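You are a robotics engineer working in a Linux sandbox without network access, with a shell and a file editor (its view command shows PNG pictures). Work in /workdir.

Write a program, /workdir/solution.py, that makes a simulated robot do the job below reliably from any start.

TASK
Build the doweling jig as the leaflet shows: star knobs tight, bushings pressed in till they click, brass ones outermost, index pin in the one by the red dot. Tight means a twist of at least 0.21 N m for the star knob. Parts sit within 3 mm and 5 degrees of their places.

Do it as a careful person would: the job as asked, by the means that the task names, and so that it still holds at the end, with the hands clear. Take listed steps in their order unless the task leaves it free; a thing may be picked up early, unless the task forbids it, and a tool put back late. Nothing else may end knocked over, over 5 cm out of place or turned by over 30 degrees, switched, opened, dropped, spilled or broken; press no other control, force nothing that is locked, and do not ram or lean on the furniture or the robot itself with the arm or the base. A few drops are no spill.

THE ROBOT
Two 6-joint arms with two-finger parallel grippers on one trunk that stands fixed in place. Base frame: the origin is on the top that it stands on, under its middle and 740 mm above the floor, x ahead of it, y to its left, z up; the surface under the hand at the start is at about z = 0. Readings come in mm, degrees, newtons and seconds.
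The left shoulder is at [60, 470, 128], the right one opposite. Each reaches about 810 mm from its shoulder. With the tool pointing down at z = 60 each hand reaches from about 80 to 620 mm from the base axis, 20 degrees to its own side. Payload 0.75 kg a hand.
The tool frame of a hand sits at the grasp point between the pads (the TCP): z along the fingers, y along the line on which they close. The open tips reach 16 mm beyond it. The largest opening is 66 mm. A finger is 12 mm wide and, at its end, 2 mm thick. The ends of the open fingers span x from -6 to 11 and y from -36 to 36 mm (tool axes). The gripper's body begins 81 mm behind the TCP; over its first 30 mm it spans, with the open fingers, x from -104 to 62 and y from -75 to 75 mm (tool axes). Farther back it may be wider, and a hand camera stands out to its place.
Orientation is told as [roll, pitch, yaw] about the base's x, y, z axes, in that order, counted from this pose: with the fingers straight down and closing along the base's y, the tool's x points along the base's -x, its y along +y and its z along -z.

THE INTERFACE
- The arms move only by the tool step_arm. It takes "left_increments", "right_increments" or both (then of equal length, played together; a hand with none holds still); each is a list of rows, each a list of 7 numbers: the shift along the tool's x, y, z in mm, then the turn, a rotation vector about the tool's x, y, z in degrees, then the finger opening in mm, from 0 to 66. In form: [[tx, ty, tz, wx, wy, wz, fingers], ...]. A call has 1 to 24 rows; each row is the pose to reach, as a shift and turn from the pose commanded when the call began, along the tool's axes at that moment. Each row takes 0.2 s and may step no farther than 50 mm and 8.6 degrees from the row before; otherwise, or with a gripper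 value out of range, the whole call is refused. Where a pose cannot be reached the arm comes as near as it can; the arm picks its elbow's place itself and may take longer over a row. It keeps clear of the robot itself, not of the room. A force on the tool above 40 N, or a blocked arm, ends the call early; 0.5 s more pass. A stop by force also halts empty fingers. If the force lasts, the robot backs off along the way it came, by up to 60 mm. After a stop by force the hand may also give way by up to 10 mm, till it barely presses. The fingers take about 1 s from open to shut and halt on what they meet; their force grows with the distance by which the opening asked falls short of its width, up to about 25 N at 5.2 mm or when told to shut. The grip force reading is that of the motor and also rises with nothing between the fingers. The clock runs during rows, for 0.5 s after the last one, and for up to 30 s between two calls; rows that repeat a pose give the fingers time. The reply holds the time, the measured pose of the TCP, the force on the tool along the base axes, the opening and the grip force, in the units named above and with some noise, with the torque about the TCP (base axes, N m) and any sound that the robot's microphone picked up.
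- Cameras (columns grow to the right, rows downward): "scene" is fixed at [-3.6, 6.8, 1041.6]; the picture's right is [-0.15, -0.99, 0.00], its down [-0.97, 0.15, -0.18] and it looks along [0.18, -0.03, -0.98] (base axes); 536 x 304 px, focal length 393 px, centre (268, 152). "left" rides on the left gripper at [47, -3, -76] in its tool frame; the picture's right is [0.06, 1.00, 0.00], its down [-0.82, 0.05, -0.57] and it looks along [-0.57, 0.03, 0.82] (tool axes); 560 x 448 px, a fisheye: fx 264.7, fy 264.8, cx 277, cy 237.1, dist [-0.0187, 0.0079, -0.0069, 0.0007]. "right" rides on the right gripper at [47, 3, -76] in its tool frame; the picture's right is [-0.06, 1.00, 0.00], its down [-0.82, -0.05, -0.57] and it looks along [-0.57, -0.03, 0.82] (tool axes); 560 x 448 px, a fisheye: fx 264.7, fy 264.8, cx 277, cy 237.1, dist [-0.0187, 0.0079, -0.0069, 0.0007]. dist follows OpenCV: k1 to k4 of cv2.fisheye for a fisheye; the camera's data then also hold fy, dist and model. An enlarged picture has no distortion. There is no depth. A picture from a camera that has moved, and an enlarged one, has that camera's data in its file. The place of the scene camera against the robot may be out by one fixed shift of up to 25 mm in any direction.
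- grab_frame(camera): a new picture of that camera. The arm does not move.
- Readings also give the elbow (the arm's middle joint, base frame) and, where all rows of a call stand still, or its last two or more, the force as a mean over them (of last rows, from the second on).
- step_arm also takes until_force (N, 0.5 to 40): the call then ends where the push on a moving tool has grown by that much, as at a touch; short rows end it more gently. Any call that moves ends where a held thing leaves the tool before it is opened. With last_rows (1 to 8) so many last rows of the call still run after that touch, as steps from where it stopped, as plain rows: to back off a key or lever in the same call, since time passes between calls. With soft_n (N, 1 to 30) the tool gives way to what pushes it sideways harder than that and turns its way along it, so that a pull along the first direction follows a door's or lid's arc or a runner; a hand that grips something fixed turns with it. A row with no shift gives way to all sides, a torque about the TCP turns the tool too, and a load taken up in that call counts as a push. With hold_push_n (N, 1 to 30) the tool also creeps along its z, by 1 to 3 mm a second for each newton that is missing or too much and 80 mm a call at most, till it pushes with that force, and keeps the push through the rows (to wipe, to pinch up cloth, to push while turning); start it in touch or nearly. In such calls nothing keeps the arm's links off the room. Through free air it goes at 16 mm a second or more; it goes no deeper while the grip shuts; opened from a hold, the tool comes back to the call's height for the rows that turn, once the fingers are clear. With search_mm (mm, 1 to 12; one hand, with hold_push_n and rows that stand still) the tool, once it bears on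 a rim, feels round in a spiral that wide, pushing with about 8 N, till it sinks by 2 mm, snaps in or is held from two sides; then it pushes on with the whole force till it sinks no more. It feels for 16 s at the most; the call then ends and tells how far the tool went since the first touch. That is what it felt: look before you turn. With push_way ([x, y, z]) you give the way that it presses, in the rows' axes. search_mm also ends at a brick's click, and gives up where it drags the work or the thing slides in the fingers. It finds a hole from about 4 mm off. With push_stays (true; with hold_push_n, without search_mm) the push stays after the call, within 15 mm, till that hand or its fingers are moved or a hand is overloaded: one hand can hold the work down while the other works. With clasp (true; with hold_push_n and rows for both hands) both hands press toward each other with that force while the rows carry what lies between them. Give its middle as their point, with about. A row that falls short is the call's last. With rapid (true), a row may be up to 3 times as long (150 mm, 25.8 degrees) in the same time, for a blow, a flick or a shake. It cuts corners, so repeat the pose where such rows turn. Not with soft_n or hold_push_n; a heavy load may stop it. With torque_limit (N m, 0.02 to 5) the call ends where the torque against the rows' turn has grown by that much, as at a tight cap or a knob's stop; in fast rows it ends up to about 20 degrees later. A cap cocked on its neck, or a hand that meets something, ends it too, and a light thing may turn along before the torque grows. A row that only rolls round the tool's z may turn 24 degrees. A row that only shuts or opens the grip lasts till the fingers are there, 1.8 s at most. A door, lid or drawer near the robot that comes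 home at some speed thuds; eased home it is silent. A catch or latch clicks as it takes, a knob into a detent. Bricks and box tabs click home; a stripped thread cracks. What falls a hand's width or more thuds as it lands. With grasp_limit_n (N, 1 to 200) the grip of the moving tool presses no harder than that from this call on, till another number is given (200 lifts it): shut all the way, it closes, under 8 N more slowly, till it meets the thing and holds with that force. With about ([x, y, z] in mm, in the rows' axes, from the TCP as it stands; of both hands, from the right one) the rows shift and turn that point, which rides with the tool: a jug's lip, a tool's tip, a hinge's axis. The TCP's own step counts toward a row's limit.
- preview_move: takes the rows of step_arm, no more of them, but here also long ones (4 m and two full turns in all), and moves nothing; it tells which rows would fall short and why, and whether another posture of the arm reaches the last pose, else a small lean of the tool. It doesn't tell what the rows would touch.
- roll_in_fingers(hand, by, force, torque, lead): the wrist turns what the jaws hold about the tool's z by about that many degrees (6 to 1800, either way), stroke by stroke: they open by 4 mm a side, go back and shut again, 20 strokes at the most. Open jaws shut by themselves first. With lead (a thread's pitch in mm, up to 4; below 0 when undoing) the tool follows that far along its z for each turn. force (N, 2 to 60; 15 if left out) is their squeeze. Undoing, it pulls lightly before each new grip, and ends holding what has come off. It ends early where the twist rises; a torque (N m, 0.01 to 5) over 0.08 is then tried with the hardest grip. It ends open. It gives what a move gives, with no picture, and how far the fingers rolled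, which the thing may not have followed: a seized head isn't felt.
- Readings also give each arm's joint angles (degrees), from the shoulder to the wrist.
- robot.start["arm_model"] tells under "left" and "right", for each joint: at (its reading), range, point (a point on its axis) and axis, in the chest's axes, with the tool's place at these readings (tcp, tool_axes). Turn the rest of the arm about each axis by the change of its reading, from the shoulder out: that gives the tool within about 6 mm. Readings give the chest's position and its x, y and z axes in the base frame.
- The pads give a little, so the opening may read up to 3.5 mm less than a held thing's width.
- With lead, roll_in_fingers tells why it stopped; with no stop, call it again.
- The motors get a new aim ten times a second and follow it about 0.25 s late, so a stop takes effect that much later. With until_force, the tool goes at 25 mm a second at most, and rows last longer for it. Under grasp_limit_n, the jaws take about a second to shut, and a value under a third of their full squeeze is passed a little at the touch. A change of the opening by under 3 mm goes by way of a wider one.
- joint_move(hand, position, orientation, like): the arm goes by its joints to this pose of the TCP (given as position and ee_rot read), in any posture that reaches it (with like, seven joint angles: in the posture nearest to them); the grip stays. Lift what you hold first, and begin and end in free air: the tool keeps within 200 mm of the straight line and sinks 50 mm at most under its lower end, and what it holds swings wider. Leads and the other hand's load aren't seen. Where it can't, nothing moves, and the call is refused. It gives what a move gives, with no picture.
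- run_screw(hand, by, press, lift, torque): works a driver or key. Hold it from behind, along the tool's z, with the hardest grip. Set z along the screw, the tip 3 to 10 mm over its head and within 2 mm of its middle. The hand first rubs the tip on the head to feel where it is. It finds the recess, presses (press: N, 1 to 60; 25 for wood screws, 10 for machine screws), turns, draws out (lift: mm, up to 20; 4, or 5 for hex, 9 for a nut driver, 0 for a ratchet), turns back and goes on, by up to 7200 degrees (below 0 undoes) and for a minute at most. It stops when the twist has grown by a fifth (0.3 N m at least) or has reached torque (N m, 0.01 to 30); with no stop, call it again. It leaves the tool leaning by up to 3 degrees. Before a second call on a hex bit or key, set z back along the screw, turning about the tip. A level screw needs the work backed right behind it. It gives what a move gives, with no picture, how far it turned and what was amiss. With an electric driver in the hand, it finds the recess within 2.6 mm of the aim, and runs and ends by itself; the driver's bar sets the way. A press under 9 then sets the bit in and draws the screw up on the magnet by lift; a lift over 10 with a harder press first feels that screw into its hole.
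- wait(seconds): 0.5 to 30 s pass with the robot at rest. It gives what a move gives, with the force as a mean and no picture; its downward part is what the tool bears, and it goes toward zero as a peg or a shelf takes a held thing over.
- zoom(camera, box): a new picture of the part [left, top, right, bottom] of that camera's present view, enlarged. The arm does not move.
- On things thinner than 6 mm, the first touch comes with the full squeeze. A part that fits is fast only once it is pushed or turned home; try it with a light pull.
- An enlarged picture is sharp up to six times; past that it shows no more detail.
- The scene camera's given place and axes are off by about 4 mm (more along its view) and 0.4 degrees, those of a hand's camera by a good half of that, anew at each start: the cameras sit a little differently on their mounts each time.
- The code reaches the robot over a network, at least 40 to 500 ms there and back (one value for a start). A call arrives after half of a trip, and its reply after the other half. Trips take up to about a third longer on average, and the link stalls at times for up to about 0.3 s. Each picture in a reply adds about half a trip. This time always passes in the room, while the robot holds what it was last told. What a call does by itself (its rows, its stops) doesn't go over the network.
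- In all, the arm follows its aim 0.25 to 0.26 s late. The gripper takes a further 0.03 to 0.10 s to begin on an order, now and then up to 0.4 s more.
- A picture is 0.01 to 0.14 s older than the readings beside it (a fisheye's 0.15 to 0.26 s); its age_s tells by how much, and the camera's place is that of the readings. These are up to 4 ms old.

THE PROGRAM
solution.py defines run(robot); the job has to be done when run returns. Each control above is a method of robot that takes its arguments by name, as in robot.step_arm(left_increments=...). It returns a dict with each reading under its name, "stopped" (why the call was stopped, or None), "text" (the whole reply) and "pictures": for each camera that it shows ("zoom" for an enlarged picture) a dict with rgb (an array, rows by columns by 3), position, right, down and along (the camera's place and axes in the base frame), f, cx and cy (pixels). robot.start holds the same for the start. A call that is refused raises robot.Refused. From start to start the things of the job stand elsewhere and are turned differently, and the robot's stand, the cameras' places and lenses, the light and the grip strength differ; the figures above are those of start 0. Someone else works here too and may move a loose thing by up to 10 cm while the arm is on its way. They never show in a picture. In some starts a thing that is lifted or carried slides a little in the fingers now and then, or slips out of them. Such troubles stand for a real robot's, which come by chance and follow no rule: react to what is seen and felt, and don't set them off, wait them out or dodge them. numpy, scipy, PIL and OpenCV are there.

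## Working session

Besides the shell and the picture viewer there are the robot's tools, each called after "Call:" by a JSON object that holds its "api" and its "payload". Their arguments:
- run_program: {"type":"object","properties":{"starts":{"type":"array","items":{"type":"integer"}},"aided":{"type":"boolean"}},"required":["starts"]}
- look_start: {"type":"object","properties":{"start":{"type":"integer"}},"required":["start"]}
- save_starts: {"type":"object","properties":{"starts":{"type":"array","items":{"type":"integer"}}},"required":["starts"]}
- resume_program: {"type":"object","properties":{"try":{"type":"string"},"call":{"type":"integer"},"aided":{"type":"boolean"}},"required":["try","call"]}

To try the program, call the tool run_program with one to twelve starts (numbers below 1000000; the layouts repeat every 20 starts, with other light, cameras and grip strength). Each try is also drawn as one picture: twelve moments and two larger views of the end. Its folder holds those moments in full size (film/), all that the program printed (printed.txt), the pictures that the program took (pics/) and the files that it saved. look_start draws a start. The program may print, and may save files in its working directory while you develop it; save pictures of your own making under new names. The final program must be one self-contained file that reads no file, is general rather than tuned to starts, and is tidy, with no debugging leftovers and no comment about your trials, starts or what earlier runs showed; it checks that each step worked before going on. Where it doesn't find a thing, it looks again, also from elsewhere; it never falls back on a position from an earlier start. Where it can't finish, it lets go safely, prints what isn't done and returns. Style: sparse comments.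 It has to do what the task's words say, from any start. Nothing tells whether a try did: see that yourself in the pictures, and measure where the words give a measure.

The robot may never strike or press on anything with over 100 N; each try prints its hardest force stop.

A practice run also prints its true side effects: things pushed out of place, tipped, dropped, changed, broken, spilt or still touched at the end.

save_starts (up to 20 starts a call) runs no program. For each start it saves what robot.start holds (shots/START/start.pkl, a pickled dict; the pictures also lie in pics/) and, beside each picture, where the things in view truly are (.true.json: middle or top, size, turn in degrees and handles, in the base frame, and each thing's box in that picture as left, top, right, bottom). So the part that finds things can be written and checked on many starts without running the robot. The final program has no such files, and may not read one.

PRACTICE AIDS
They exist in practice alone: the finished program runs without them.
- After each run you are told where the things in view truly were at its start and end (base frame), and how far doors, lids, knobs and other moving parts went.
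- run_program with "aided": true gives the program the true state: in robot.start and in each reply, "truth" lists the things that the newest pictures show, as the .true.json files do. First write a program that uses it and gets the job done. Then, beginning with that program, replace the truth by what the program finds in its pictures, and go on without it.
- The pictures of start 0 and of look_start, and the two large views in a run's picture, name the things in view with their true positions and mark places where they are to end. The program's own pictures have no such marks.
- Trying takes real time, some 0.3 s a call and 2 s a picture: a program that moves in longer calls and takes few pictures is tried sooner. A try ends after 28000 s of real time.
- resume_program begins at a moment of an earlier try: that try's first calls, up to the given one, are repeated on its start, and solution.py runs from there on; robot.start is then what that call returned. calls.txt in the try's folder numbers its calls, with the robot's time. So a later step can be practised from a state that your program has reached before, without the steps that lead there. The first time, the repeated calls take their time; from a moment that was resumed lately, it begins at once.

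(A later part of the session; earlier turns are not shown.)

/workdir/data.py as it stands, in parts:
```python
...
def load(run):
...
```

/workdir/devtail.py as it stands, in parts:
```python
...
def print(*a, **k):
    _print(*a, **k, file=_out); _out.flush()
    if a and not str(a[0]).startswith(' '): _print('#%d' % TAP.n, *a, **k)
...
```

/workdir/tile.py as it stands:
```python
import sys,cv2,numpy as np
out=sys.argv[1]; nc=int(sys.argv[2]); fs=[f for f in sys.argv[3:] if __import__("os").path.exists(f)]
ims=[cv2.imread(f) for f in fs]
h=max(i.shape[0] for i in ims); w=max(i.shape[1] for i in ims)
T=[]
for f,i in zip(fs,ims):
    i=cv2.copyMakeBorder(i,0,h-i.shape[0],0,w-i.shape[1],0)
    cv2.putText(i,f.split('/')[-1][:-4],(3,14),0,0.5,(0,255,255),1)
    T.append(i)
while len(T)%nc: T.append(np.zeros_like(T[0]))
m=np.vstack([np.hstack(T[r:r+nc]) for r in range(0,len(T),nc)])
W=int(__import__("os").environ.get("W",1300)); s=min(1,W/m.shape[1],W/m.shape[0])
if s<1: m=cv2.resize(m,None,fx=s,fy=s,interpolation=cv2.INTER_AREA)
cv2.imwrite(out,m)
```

View /workdir/view/a.png

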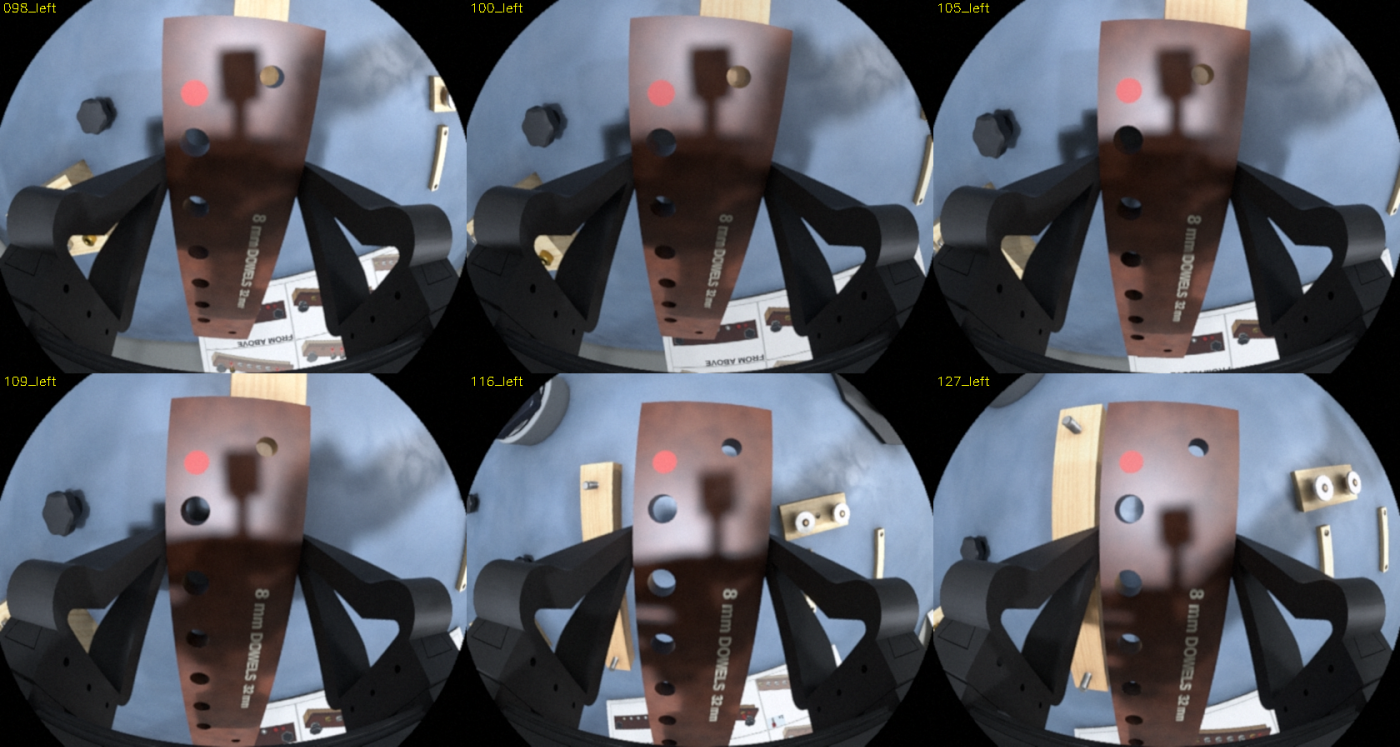

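```bash
cd /workdir; P=runs/041_start242/pics; W=1400 python tile.py view/a.png 3 $P/081_left.png $P/084_left.png $P/091_left.png; python - <<'E'
import json
for n in ('081','084','091'):
    print(n,json.load(open(f'/workdir/runs/041_start242/pics/{n}_left.json'))['position'])
E
grep -n -v -E "s (step_arm|grab_frame|zoom)$" runs/041_start244/calls.txt | head -20
```

```text
081 [342.9, 283.7, 203.8]
084 [376.8, 262.5, 135.5]
091 [370.3, 267.8, 133.6]
132:132 265.4 s wait
134:134 268.1 s wait
```

View /workdir/view/a.png

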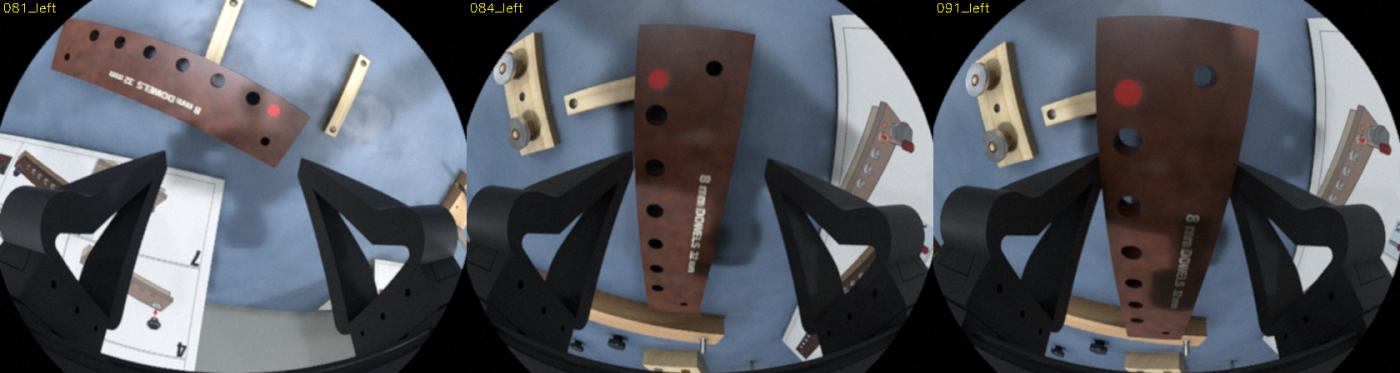

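View /workdir/runs/041_start244/film.png

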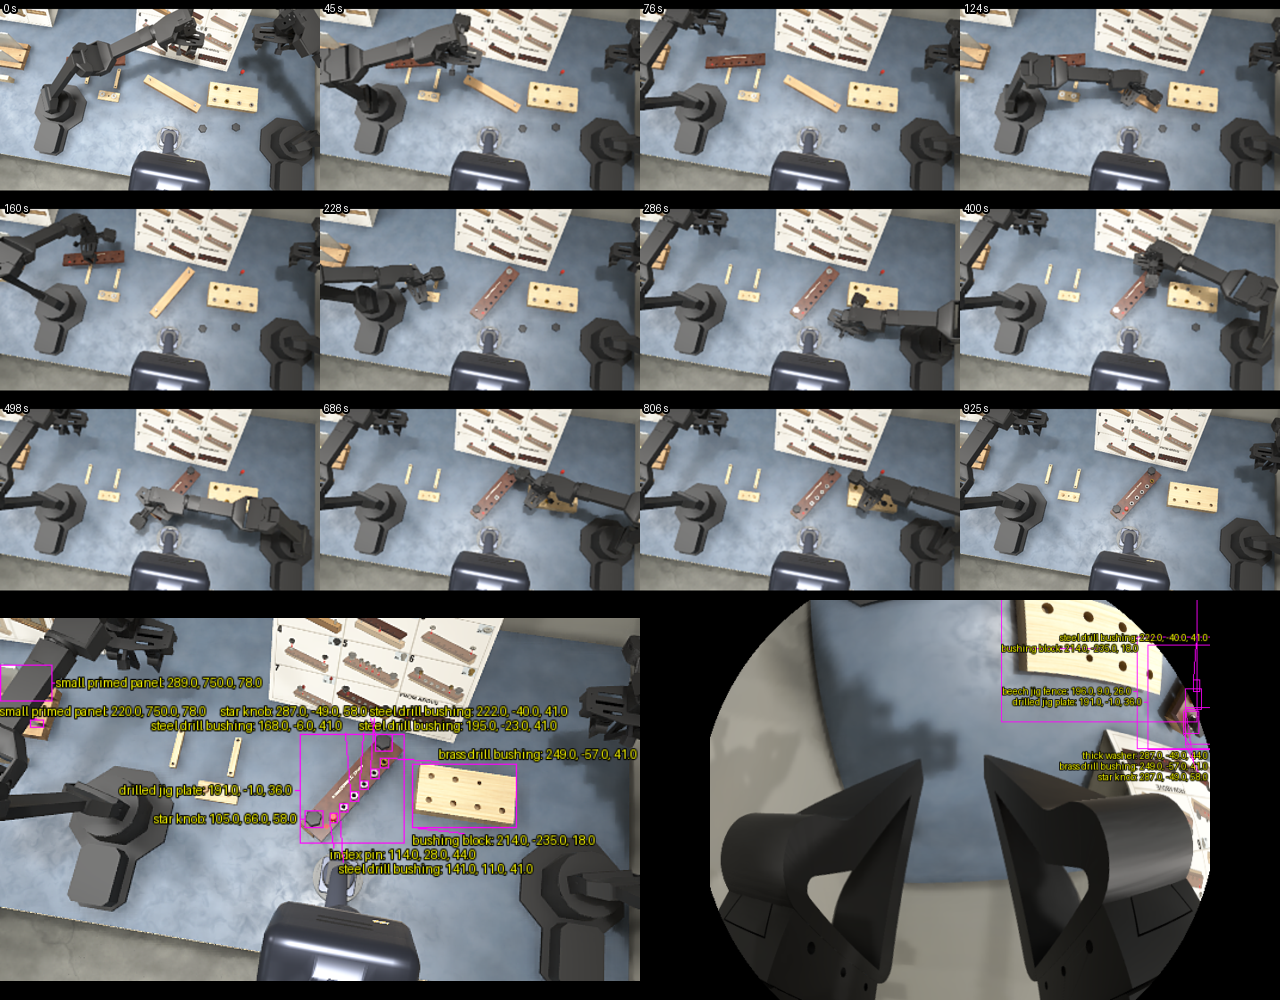

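Call:
{"api": "run_program", "payload": {"starts": [242,244,234,237], "aided": true}}

```text
start 242: the program ran to its end; ended at 825 s after 380 calls; force stops 0; side effects: none; picture: runs/042_start242/film.png
truly, at the start (base frame, mm): beech jig fence middle [272.0, 52.0, 26.0], turned -89.0 degrees; drilled jig plate middle [365.0, 222.0, 14.0], turned -100.0 degrees; index pin middle [434.0, -247.0, 24.0], turned 72.0 degrees; thick washer middle [240.0, 305.0, 24.0], turned -90.0 degrees; thick washer middle [240.0, 255.0, 24.0], turned -90.0 degrees; brass drill bushing middle [302.0, -167.0, 35.0], turned -88.0 degrees; steel drill bushing middle [250.0, -169.0, 35.0], turned -88.0 degrees; steel drill bushing middle [256.0, -319.0, 35.0], turned -88.0 degrees; steel drill bushing middle [304.0, -217.0, 35.0], turned -88.0 degrees; steel drill bushing middle [254.0, -269.0, 35.0], turned -88.0 degrees; brass drill bushing middle [252.0, -219.0, 35.0], turned -88.0 degrees; star knob middle [190.0, -95.0, 12.0], turned -148.0 degrees; star knob middle [50.0, -180.0, 12.0], turned -82.0 degrees; bushing block middle [279.0, -243.0, 18.0], turned -88.0 degrees; leaflet middle [560.0, 102.0, 133.0], turned -88.0 degrees
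truly, at the end (base frame, mm): beech jig fence middle [237.0, 29.0, 26.0], turned -19.0 degrees; drilled jig plate middle [233.0, 19.0, 36.0], turned -19.0 degrees; index pin middle [152.0, 29.0, 44.0], turned 116.0 degrees; thick washer middle [134.0, 65.0, 44.0], turned -124.0 degrees; thick washer middle [338.0, -6.0, 44.0], turned -84.0 degrees; brass drill bushing middle [152.0, 30.0, 41.0], turned -49.0 degrees; steel drill bushing middle [243.0, -2.0, 41.0], turned -83.0 degrees; steel drill bushing middle [182.0, 19.0, 41.0], turned -44.0 degrees; steel drill bushing middle [273.0, -12.0, 41.0], turned -64.0 degrees; steel drill bushing middle [213.0, 9.0, 41.0], turned -64.0 degrees; brass drill bushing middle [303.0, -23.0, 41.0], turned -79.0 degrees; star knob middle [134.0, 64.0, 58.0], turned 114.0 degrees; star knob middle [339.0, -6.0, 58.0], turned -151.0 degrees; bushing block middle [279.0, -243.0, 18.0], turned -88.0 degrees; small primed panel middle [320.0, 750.0, 78.0], turned -90.0 degrees; small primed panel middle [389.0, 750.0, 78.0], turned -90.0 degrees
#122 Trying again: the right arm stopped in row 7 (right hand): the arm was blocked (upper arm on something outside); the commanded pose is now the measured one.
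#124 Trying again: the right arm stopped in row 4 (right hand): the arm was blocked; the commanded pose is now the measured one.
#379 The jig is built.
#380 sim 825 s real 1140 s cpu 65 s

start 244: the program ran to its end; ended at 879 s after 425 calls; force stops 0; side effects: none; picture: runs/042_start244/film.png
truly, at the start (base frame, mm): beech jig fence middle [191.0, 17.0, 26.0], turned -112.0 degrees; drilled jig plate middle [287.0, 370.0, 13.0], turned -77.0 degrees; index pin middle [329.0, -264.0, 24.0], turned -19.0 degrees; thick washer middle [140.0, 305.0, 24.0], turned -90.0 degrees; thick washer middle [140.0, 255.0, 24.0], turned -90.0 degrees; brass drill bushing middle [240.0, -160.0, 35.0], turned -89.0 degrees; steel drill bushing middle [188.0, -160.0, 35.0], turned -89.0 degrees; steel drill bushing middle [189.0, -310.0, 35.0], turned -89.0 degrees; steel drill bushing middle [240.0, -210.0, 35.0], turned -89.0 degrees; steel drill bushing middle [189.0, -260.0, 35.0], turned -89.0 degrees; brass drill bushing middle [188.0, -210.0, 35.0], turned -89.0 degrees; star knob middle [65.0, -129.0, 12.0], turned -166.0 degrees; star knob middle [92.0, -262.0, 12.0], turned -144.0 degrees; leaflet middle [448.0, -4.0, 133.0], turned -95.0 degrees; bushing block middle [214.0, -235.0, 18.0], turned -89.0 degrees
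truly, at the end (base frame, mm): beech jig fence middle [206.0, -41.0, 26.0], turned -154.0 degrees; drilled jig plate middle [201.0, -32.0, 36.0], turned -154.0 degrees; index pin middle [266.0, 18.0, 44.0], turned 43.0 degrees; thick washer middle [303.0, 6.0, 44.0], turned -94.0 degrees; thick washer middle [109.0, -90.0, 44.0], turned -110.0 degrees; brass drill bushing middle [266.0, 18.0, 41.0], turned -128.0 degrees; steel drill bushing middle [180.0, -24.0, 41.0], turned -82.0 degrees; steel drill bushing middle [237.0, 4.0, 41.0], turned -64.0 degrees; steel drill bushing middle [151.0, -38.0, 41.0], turned -83.0 degrees; steel drill bushing middle [208.0, -10.0, 41.0], turned -82.0 degrees; brass drill bushing middle [122.0, -53.0, 41.0], turned -67.0 degrees; star knob middle [109.0, -89.0, 58.0], turned -24.0 degrees; star knob middle [303.0, 6.0, 58.0], turned 93.0 degrees; bushing block middle [215.0, -234.0, 18.0], turned -90.0 degrees; small primed panel middle [289.0, 750.0, 78.0], turned -90.0 degrees; small primed panel middle [220.0, 750.0, 78.0], turned -90.0 degrees
#128 Trying again: the right arm stopped in row 6 (right hand): the arm was blocked; the commanded pose is now the measured one.
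#130 Trying again: the right arm stopped in row 3 (right hand): the arm was blocked (upper arm on something outside); the commanded pose is now the measured one.
#132 Trying again: the right arm stopped in row 4 (right hand): the arm was blocked; the commanded pose is now the measured one.
#424 The jig is built.
#425 sim 879 s real 1290 s cpu 72 s

start 234: the program ran to its end; ended at 958 s after 441 calls; force stops 0; side effects: none; picture: runs/042_start234/film.png
truly, at the start (base frame, mm): beech jig fence middle [285.0, 96.0, 26.0], turned 117.0 degrees; drilled jig plate middle [329.0, 435.0, 14.0], turned 92.0 degrees; index pin middle [465.0, -167.0, 24.0], turned 69.0 degrees; thick washer middle [240.0, 305.0, 24.0], turned -90.0 degrees; thick washer middle [240.0, 255.0, 24.0], turned -90.0 degrees; brass drill bushing middle [346.0, -159.0, 35.0], turned -100.0 degrees; steel drill bushing middle [295.0, -150.0, 35.0], turned -100.0 degrees; steel drill bushing middle [268.0, -297.0, 35.0], turned -100.0 degrees; steel drill bushing middle [337.0, -208.0, 35.0], turned -100.0 degrees; steel drill bushing middle [277.0, -248.0, 35.0], turned -100.0 degrees; brass drill bushing middle [286.0, -199.0, 35.0], turned -100.0 degrees; star knob middle [120.0, -40.0, 12.0], turned 91.0 degrees; star knob middle [125.0, -166.0, 12.0], turned 11.0 degrees; bushing block middle [307.0, -228.0, 18.0], turned -100.0 degrees; leaflet middle [562.0, 117.0, 133.0], turned -77.0 degrees
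truly, at the end (base frame, mm): beech jig fence middle [220.0, 23.0, 26.0], turned 160.0 degrees; drilled jig plate middle [216.0, 13.0, 36.0], turned -20.0 degrees; index pin middle [136.0, 25.0, 44.0], turned 45.0 degrees; thick washer middle [119.0, 61.0, 44.0], turned -126.0 degrees; thick washer middle [322.0, -14.0, 44.0], turned -111.0 degrees; brass drill bushing middle [135.0, 25.0, 41.0], turned -71.0 degrees; steel drill bushing middle [165.0, 14.0, 41.0], turned -72.0 degrees; steel drill bushing middle [225.0, -8.0, 41.0], turned -65.0 degrees; steel drill bushing middle [255.0, -19.0, 41.0], turned -90.0 degrees; steel drill bushing middle [195.0, 3.0, 41.0], turned -85.0 degrees; brass drill bushing middle [285.0, -30.0, 41.0], turned -105.0 degrees; star knob middle [119.0, 60.0, 58.0], turned -96.0 degrees; star knob middle [322.0, -15.0, 58.0], turned -90.0 degrees; bushing block middle [307.0, -228.0, 18.0], turned -101.0 degrees; small primed panel middle [320.0, 750.0, 78.0], turned -90.0 degrees; small primed panel middle [389.0, 750.0, 78.0], turned -90.0 degrees
#72 Trying again: the left arm stopped in row 8 (left hand): the held thing left the tool; the commanded pose is now the measured one.
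#81 Trying again: the plate is not where it was.
#400 Trying again: the brass bushing did not click.
#440 The jig is built.
#441 sim 958 s real 1345 s cpu 81 s

start 237: the program ran to its end; ended at 930 s after 371 calls; force stops 0; side effects: none; picture: runs/042_start237/film.png
truly, at the start (base frame, mm): beech jig fence middle [292.0, -57.0, 26.0], turned 95.0 degrees; drilled jig plate middle [189.0, 336.0, 14.0], turned -10.0 degrees; index pin middle [380.0, -347.0, 24.0], turned -96.0 degrees; thick washer middle [190.0, 255.0, 24.0], turned -90.0 degrees; thick washer middle [190.0, 205.0, 24.0], turned -90.0 degrees; brass drill bushing middle [268.0, -250.0, 35.0], turned -83.0 degrees; steel drill bushing middle [217.0, -256.0, 35.0], turned -83.0 degrees; steel drill bushing middle [234.0, -405.0, 35.0], turned -83.0 degrees; steel drill bushing middle [274.0, -299.0, 35.0], turned -83.0 degrees; steel drill bushing middle [228.0, -355.0, 35.0], turned -83.0 degrees; brass drill bushing middle [222.0, -305.0, 35.0], turned -83.0 degrees; star knob middle [190.0, -63.0, 12.0], turned -126.0 degrees; star knob middle [86.0, -274.0, 12.0], turned 118.0 degrees; bushing block middle [251.0, -327.0, 18.0], turned -83.0 degrees; small primed panel middle [340.0, 700.0, 78.0], turned -90.0 degrees; small primed panel middle [270.0, 700.0, 78.0], turned -90.0 degrees
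truly, at the end (base frame, mm): beech jig fence middle [224.0, 12.0, 29.0], turned 160.0 degrees; drilled jig plate middle [218.0, -4.0, 27.0], turned -20.0 degrees; index pin middle [380.0, -347.0, 24.0], turned -96.0 degrees; thick washer middle [116.0, 33.0, 39.0], turned -98.0 degrees; thick washer middle [319.0, -41.0, 39.0], turned -69.0 degrees; brass drill bushing middle [268.0, -250.0, 35.0], turned -83.0 degrees; steel drill bushing middle [217.0, -256.0, 35.0], turned -83.0 degrees; steel drill bushing middle [234.0, -405.0, 35.0], turned -83.0 degrees; steel drill bushing middle [274.0, -299.0, 35.0], turned -83.0 degrees; steel drill bushing middle [228.0, -355.0, 35.0], turned -83.0 degrees; brass drill bushing middle [222.0, -305.0, 35.0], turned -83.0 degrees; star knob middle [315.0, -53.0, 48.0], turned -134.0 degrees; star knob middle [86.0, -274.0, 12.0], turned 118.0 degrees; bushing block middle [251.0, -327.0, 18.0], turned -83.0 degrees; small primed panel middle [340.0, 700.0, 78.0], turned -90.0 degrees; small primed panel middle [270.0, 700.0, 78.0], turned -90.0 degrees
#82 Trying again: the plate has slid in the fingers.
#176 Trying again: the fingers have lost the star knob.
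#183 Trying again: the plate is not where it was.
#214 Trying again: the fence is nowhere to be seen.
#245 Trying again: the fence is nowhere to be seen.
#276 Trying again: the fence is nowhere to be seen.
#307 Trying again: the fence is nowhere to be seen.
#338 Trying again: the fence is nowhere to be seen.
#369 Stopped: the fence is nowhere to be seen. Not done: star knob, star knob, steel bushing, steel bushing, steel bushing, steel bushing, brass bushing, brass bushing, index pin.
#371 sim 930 s real 1093 s cpu 79 s
```

```bash
cd /workdir; ls; wc -l src/*; cat src/a_geom.py src/b_shapes.py
```

```text
an_aim.py
batch.py
build.py
calib1.py
cq.py
cqr.py
data.py
det1.py
det2.py
det3.py
dev.py
devtail.py
dims.py
dot1.py
e1.py
e10.py
e11.py
e12.py
e13.py
e14.py
e15.py
e16.py
e17.py
e2.py
e3.py
e4.py
e5.py
e6.py
e7.py
e8.py
e9.py
ed.py
ev.py
exp1.py
exp2.py
exp3.py
exp4.py
exp5.py
exp6.py
exp7.py
exphelp.py
final_a.py
fing.py
fitdev.py
geo.py
jl.py
kin.py
lag.py
lag2.py
lag3.py
lag4.py
lags.pkl
lint.py
mosaic.py
off.py
pics
pnp.pkl
pnp_all.py
replay.py
runs
shots
slides.py
solution.py
sp.pkl
sp1.py
sp2.py
src
src_018
src_021
src_024
src_029
src_030
src_033
src_037
src_040
src_v1
st.py
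start0
stops.py
t1.py
t2.py
t3.py
tile.py
tq.py
tq2.py
view
wide.pkl
wide.py
x_aim.py
x_drop.py
x_miss.py
x_reach.py
x_slip.py
x_yaw.py
   105 src/a_geom.py
   287 src/b_shapes.py
   184 src/c_view.py
   139 src/d_belief.py
   282 src/e_arm.py
   105 src/f_cell.py
   101 src/g_search.py
   114 src/h_move.py
   279 src/i_find.py
   587 src/j_job.py
  2183 total
"""Builds the doweling jig: plate, washers, star knobs, bushings, index pin."""
from contextlib import suppress
from dataclasses import dataclass
from itertools import pairwise, product

import cv2
import numpy as np
from scipy import ndimage
from scipy.spatial.transform import Rotation

UP = np.array([0.0, 0.0, 1.0])
TOOL_DOWN = np.diag([-1.0, 1.0, -1.0])
DEG = np.pi / 180


# ---------------------------------------------------------------- poses

def pose(p=(0, 0, 0), R=None):
    T = np.eye(4)
    T[:3, 3] = p
    if R is not None:
        T[:3, :3] = R
    return T


def inv(T):
    return pose(-T[:3, :3].T @ T[:3, 3], T[:3, :3].T)


def apply(T, X):
    return np.asarray(X, float) @ T[:3, :3].T + T[:3, 3]


def turn(v):
    return cv2.Rodrigues(np.asarray(v, float))[0]


def turn_of(R):
    return Rotation.from_matrix(R).as_rotvec()


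def yawed(deg):
    return turn([0, 0, deg * DEG])


def yaw_of(T):
    return np.arctan2(T[1, 0], T[0, 0]) / DEG


def tilt_of(T):
    return np.arccos(np.clip(T[2, 2], -1, 1)) / DEG


def flat(x, y, z, yaw=0.0):
    return pose([x, y, z], yawed(yaw))


def raised(T, mm):
    return pose([0, 0, mm]) @ T


def nudge(d):
    return pose(d[:3], turn(d[3:]))


def gap(A, B):
    """The shift and turn that lead from A to B, in A's axes."""
    D = inv(A) @ B
    return np.r_[D[:3, 3], turn_of(D[:3, :3])]


def wrap(deg, period=360):
    return (deg + period / 2) % period - period / 2


def unit(v):
    v = np.asarray(v, float)
    return v / np.maximum(np.linalg.norm(v, axis=-1, keepdims=True), 1e-12)


def skew(v):
    return np.array([[0, -v[2], v[1]], [v[2], 0, -v[0]], [-v[1], v[0], 0.0]])


def align(a, b):
    """The least turn that takes direction a to direction b."""
    axis = np.cross(unit(a), unit(b))
    return turn(unit(axis) * np.arctan2(np.linalg.norm(axis), unit(a) @ unit(b)))


def apart(A, B):
    return np.linalg.norm((A - B)[:2, 3])


def differ(A, B, mm, deg):
    shift, angle = np.linalg.norm(gap(A, B).reshape(2, 3), axis=1)
    return shift > mm or angle > deg * DEG


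def lack(value, least):
    return np.maximum(least - np.asarray(value), 0)


def ball(p, r):
    return np.asarray(p) + r * np.vstack([np.eye(3), -np.eye(3)])


# ---------------------------------------------------------------- shapes

class Shape:
    """Edges to look for and solids that hide them or stand in the way, in a part's own frame."""

    def __init__(self):
        self.lines, self.loops, self.barrels = [], [], []
        self.boxes, self.drums = [], []

    def solid(self, lo, hi, at=np.eye(4)):
        self.boxes.append((np.array(lo, float), np.array(hi, float), inv(at)))
        return self

    def box(self, lx, ly, z0, z1):
        corners = [(-lx / 2, -ly / 2), (lx / 2, -ly / 2), (lx / 2, ly / 2), (-lx / 2, ly / 2)]
        for a, b in zip(corners, corners[1:] + corners[:1]):
            self.lines += [((*a, z1), (*b, z1)), ((*a, z0), (*b, z0)), ((*a, z0), (*a, z1))]
        return self.solid((*corners[0], z0), (*corners[2], z1))

    def drum(self, x, y, r, z0, z1):
        self.drums.append((np.array([x, y], float), r, z0, z1))
        return self

    def rim(self, x, y, z, r, lobes=0.0, smooth=False):
        """A level ring; a smooth one shows only where it is the outline."""
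        self.loops.append((np.array([x, y, z], float), r, lobes, smooth))
        return self

    def lathe(self, x, y, profile, smooth=()):
        """A turned part, given as (radius, height) from its foot up."""
        for r, z in profile:
            self.rim(x, y, z, r, smooth=z in smooth)
        for (r0, z0), (r1, z1) in zip(profile, profile[1:]):
            if z1 > z0:
                self.drum(x, y, min(r0, r1), z0, z1)
            if r0 == r1:
                self.barrels.append((np.array([x, y], float), r0, z0, z1))
        return self

    def edges(self, eye, step):
        """Points and tangents about `step` mm apart, as seen from `eye`."""
        lines = list(self.lines)
        for c, r, z0, z1 in self.barrels:
            d = eye[:2] - c
            if np.linalg.norm(d) > r > step / 5:
                half = np.arccos(r / np.linalg.norm(d))
                for a in np.arctan2(d[1], d[0]) + np.array([-half, half]):
                    p = c + r * np.array([np.cos(a), np.sin(a)])
                    lines.append(((*p, z0), (*p, z1)))
        X, T = [np.zeros((0, 3))], [np.zeros((0, 3))]
        for a, b in lines:
            a, b = np.array(a, float), np.array(b, float)
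            n = max(1, int(np.linalg.norm(b - a) / step))
            X.append(a + (np.arange(n)[:, None] + 0.5) / n * (b - a))
            T.append(np.tile(unit(b - a), (n, 1)))
        for c, r, lobes, smooth in self.loops:
            a = np.linspace(0, 2 * np.pi, max(int(14 * min(r / step, 1)), int(2 * np.pi * r / step)), endpoint=False)
            a = a[:len(a) * (len(a) > 5)]
            if smooth:
                a = a[np.c_[np.cos(a), np.sin(a)] @ (eye - c)[:2] < r]
            out, along = np.c_[np.cos(a), np.sin(a), 0 * a], np.c_[-np.sin(a), np.cos(a), 0 * a]
            radius = (r + lobes * np.cos(6 * a))[:, None]
            X.append(c + radius * out)
            T.append(unit(radius * along - (6 * lobes * np.sin(6 * a))[:, None] * out))
        return np.vstack(X), np.vstack(T)

    def cloud(self):
        """Points that mark out the shape."""
        rims = [c + r * yawed(a)[0] for c, r, _, _ in self.loops for a in range(0, 360, 60 if r > 7 else 120)]
        feet = [(*c, z0) for c, _, z0, _ in self.drums]
        edges = [p for a, b in self.lines for p in np.linspace(a, b, int(np.linalg.norm(np.subtract(a, b)) / 22) + 1)]
        return np.array(rims + feet + edges)

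    def hides(self, eye, X, slack=0.15):
        """Which of the points X lie behind this shape's solids."""
        d = X - eye + 1e-9
        hidden = np.zeros(len(X), bool)
        for lo, hi, T in self.boxes:
            t0, t1 = ((side - apply(T, eye)) / (d @ T[:3, :3].T) for side in (lo + slack, hi - slack))
            enter, leave = np.minimum(t0, t1).max(1), np.maximum(t0, t1).min(1)
            hidden |= (enter < leave) & (enter < 1) & (leave > 0)
        for c, r, z0, z1 in self.drums:
            o = eye[:2] - c
            a, b = (d[:, :2] ** 2).sum(1), d[:, :2] @ o
            root = np.sqrt(np.maximum(b * b - a * (o @ o - (r - slack) ** 2), 0))
            t0, t1 = (z0 + slack - eye[2]) / d[:, 2], (z1 - slack - eye[2]) / d[:, 2]
            enter = np.maximum((-b - root) / a, np.minimum(t0, t1))
            leave = np.minimum((-b + root) / a, np.maximum(t0, t1))
            hidden |= (enter < leave) & (enter < 1) & (leave > 0)
        return hidden

    def distance(self, X):
        """How far the points X lie outside the solids."""
        beyond = [np.maximum(lo - apply(T, X), apply(T, X) - hi) for lo, hi, T in self.boxes]
        beyond += [np.stack([np.linalg.norm(X[..., :2] - c, axis=-1) - r,
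                             np.maximum(z0 - X[..., 2], X[..., 2] - z1)], -1) for c, r, z0, z1 in self.drums]
        return np.min([np.linalg.norm(np.maximum(b, 0), axis=-1) + np.minimum(b.max(-1), 0) for b in beyond], 0)


class Group:
    """Several shapes, each at its pose, seen as one."""

    def __init__(self, members):
        self.members = members

    def edges(self, eye, step):
        found = [(T, *shape.edges(apply(inv(T), eye), step)) for shape, T in self.members]
        return np.vstack([apply(T, X) for T, X, _ in found]), np.vstack([along @ T[:3, :3].T for T, _, along in found])

    def hides(self, eye, X, slack=0.15):
        return np.any([shape.hides(apply(inv(T), eye), apply(inv(T), X), slack) for shape, T in self.members], 0)


# A part's frame sits in the middle of its top face (the fence's: of its wood).
FENCE_H, STUD_H, STUD_X = 30.0, 22.5, 108.0
PLATE_H, STUD_Y, SEAT_Y, DOT_X = 12.0, 11.0, -16.5, -100.0
STEEL_X, BRASS_X = (-16.0, 16.0, -48.0, 48.0), (80.0, -80.0)
HEAD_H, PIN_HEAD_H, PIN_STANDS, PITCH = 9.0, 18.0, 16.7, 1.25
STAND_H, PEGS_X, PEG_H = 10.0, (-25.0, 25.0), 16.0
POCKETS = list(product((-75.0, -25.0, 25.0, 75.0), (-26.0, 26.0)))
TIP_Z, TIP_X, OPEN = 16.0, (9.1, -0.9), 66.0


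@dataclass(eq=False)
class Kind:
    """A sort of part. It looks the same every `period` degrees (0: round), is gripped `depth` below its top,
    give or take `give`, has to be drawn `draw` out of its store and meets its seat `entry` above its final place,
    with the fingers at most `lean` off its axis. Once fallen, it may lie at `tilts` or stick in a thing,
    standing out by `stows`, and counts as found where a share `plain` of its edges shows."""
    name: str
    shape: Shape
    height: float
    period: float = 0.0
    width: float = 0.0
    depth: float = 0.0
    draw: float = 8.0
    entry: float = 0.0
    offset: float = 3.5
    sunk: float = 0.0
    lean: float = 45.0
    give: float = np.inf
    tilts: tuple = ()
    stows: tuple = ()
    plain: float = 0.7

    @property
    def opening(self):
        return min(1.3 * self.width + 6, OPEN)

    @property
    def big(self):
        return self.period >= 180

    def clearance(self, grip):
        """How far above its seat the part has to stay for the fingertips to keep off what lies below."""
        tips = apply(inv(grip), [(x, 0, TIP_Z) for x in TIP_X])
        return lack(tips[:, 2].min() + self.height - self.sunk, 1.5)

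    def grip(self, lean):
        """The part's pose between fingers that lean by so many degrees against its axis."""
        pad = min(self.depth / 2, 4)
        return pose([self.offset, 0, TIP_Z - pad], turn([0, lean * DEG, 0]) @ TOOL_DOWN) @ pose([0, 0, self.depth - pad])

    def suits(self, grip):
        """Whether the part can be set in when it lies so between the fingers."""
        off = grip[:3, 3] - self.grip(0)[:3, 3]
        if self.lean == 0 and np.linalg.norm(off[:2]) > 3:
            return False
        return 180 - tilt_of(grip) < self.lean + 4 and abs(off[2]) < self.give

    @property
    def mark(self):
        """The point at which it shows most."""
        return np.array([0, 0, -min(self.height, PIN_HEAD_H) / 2])

    def standing(self, top=None):
        return [flat(0, 0, top or self.height, deg) for deg in range(0, self.period or 1, 20)]

    def lying(self):
        """Its poses on the ground when it has toppled, with its mark over the origin."""
        poses = []
        for tilt, deg in product(self.tilts, range(0, 360, 24)):
            R = yawed(deg) @ turn([0, tilt * DEG, 0]) @ yawed(self.period / 2)
            poses.append(pose([*(-R @ self.mark)[:2], -(self.shape.cloud() @ R[2]).min()], R))
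        return poses


def fence_shape():
    shape = Shape().box(259.8, 35.8, 1 - FENCE_H, 0)
    for x in (-STUD_X, STUD_X):
        shape.lathe(x, 0, [(3.95, 0), (3.95, STUD_H - 1), (3.05, STUD_H)])
    return shape


def plate_shape():
    shape = Shape().box(260, 58, -PLATE_H, 0).rim(DOT_X, SEAT_Y, 0, 5)
    for x in (-STUD_X, STUD_X):
        shape.rim(x, STUD_Y, 0, 4.3)
    for x in STEEL_X + BRASS_X:
        shape.rim(x, SEAT_Y, 0, 6.1)
    return shape


def knob_shape():
    shape = Shape().rim(0, 0, 0, 14.22, 1.08).rim(0, 0, -1.5, 15.92, 1.17, True).rim(0, 0, -11.4, 15.92, 1.17)
    return shape.drum(0, 0, 14.7, -11.4, -1.5).drum(0, 0, 13.2, -11.4, 0).drum(0, 0, 9, -24, -11.4)


def bushing_shape():
    profile = [(5.3, -21), (6, -20), (6, -HEAD_H), (8.5, -HEAD_H), (8.5, -0.8), (7.7, 0)]
    return Shape().lathe(0, 0, profile).rim(0, 0, 0, 5.0)


def pin_shape():
    profile = [(2.9, -47), (3.95, -46.2), (3.95, -PIN_HEAD_H), (7.5, 1 - PIN_HEAD_H), (7.5, -2.1), (6, 0)]
    return Shape().lathe(0, 0, profile, smooth=[-2.1])


def washer_shape():
    return Shape().lathe(0, 0, [(12.1, -3.7), (12.1, -0.4), (11.7, 0)], smooth=[-0.4]).rim(0, 0, 0, 4.4)


def stand_shape():
    shape = Shape().box(90, 40, -STAND_H, 0)
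    for x in PEGS_X:
        shape.drum(x, 0, 4, 0, PEG_H - 5)
    return shape


FENCE = Kind("fence", fence_shape(), FENCE_H, 180, width=36, depth=20, give=10)
PLATE = Kind("plate", plate_shape(), PLATE_H, 360, width=58, depth=14, draw=25, entry=STUD_H, give=8.5)
WASHER = Kind("washer", washer_shape(), 4, width=24, depth=5, entry=STUD_H - PLATE_H, tilts=(30,), stows=(PEG_H,))
KNOB = Kind("star knob", knob_shape(), 24, 60, width=30, depth=16, entry=STUD_H - PLATE_H - 4, offset=0, lean=0,
            give=4.5, tilts=(62, 90), stows=(33,), plain=0.58)
BUSHING = Kind("bushing", bushing_shape(), 21, width=17, depth=7, draw=17, entry=PLATE_H, sunk=PLATE_H, lean=20,
               tilts=(90,), stows=(HEAD_H,))
PIN = Kind("index pin", pin_shape(), 47, width=15, depth=13, draw=36, entry=47 - PIN_STANDS, tilts=(90,),
           stows=(PIN_STANDS, PIN_STANDS + HEAD_H), plain=0.45)
BLOCK = Kind("bushing block", Shape().box(200, 100, -35.5, 0), 36, 180)
STAND = Kind("washer stand", stand_shape(), STAND_H, 180)

# The leaflet leans back from its frame, which sits in the middle of its front edge.
SLOPE = pose(R=turn([0, 22 * DEG, 0]))
LEAFLET = Shape().solid((0, -210, 0), (60, 210, 286), SLOPE).solid((110, -210, 0), (193, 210, 120))
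POLE = Shape().drum(0, 0, 48, 0, 55).drum(-4, 0, 36, 0, 115).solid((-90, -20, 110), (10, 20, 420))
ARM_BASE = Shape().drum(0, 0, 108, 0, 22).drum(0, 0, 68, 0, 150).solid((-200, -60, 0), (0, 60, 60))


def finger_lines(opening, side):
    """The outline of a fingertip as its own hand's camera sees it: flank, end, inner edge."""
    y = side * opening / 2
    front, back = np.array([TIP_X[0], y, TIP_Z]), np.array([TIP_X[1], y, TIP_Z])
    heel = front + [0, side * 1.9, 0]
    flank, inner = np.array([0.197, side * 0.444, -1]), np.array([-0.349, side * 0.097, -1])
    return [(heel + 22 * flank, heel + 1.5 * flank), (front - [0.7, 0, 0], back + [0.7, 0, 0]),
            (back + 1.5 * inner, back + 35 * inner)]


def finger_shape(opening):
    shape = Shape()
    shape.lines = finger_lines(opening, -1) + finger_lines(opening, 1)
    return shape


def behind_fingers(eye, X, opening):
    """Which points, in the tool's frame, the fingers cover."""
    rays = unit(X - eye)
    hidden = np.zeros(len(X), bool)
    for side in (-1, 1):
        inside = np.array([3, side * (opening / 2 + 3), 0]) - eye
        normals = [unit(np.cross(a - eye, b - eye)) for a, b in finger_lines(opening, side)]
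        flank, end, inner = (rays @ normal * np.sign(inside @ normal) > -0.006 for normal in normals)
        hidden |= (flank | (rays @ [-0.82, 0, -0.57] > 0.02)) & end & inner
    return hidden


def hand_cloud(opening):
    """Points on the fingers and on the gripper's body, in the tool's frame."""
    fingers = [(x, side * y, TIP_Z - s) for s in (0, 6, 13, 22, 34, 50, 70) for side in (-1, 1)
               for x in np.linspace(TIP_X[1] - 0.35 * min(s, 50), TIP_X[0] + 0.2 * s, 3)
               for y in (opening / 2, opening / 2 + 2 + 0.45 * min(s, 60))]
    body = [(x, y, z) for x in np.linspace(-104, 62, 8) for y in np.linspace(-75, 75, 7) for z in (-81, -125)
            if x in (-104, 62) or abs(y) == 75]
    wrist = [(x, y, z) for x in (-45, 45) for y in (-45, 45) for z in (-170, -220)]
    return np.array(fingers + body + wrist + [(60, 0, -70)])
```

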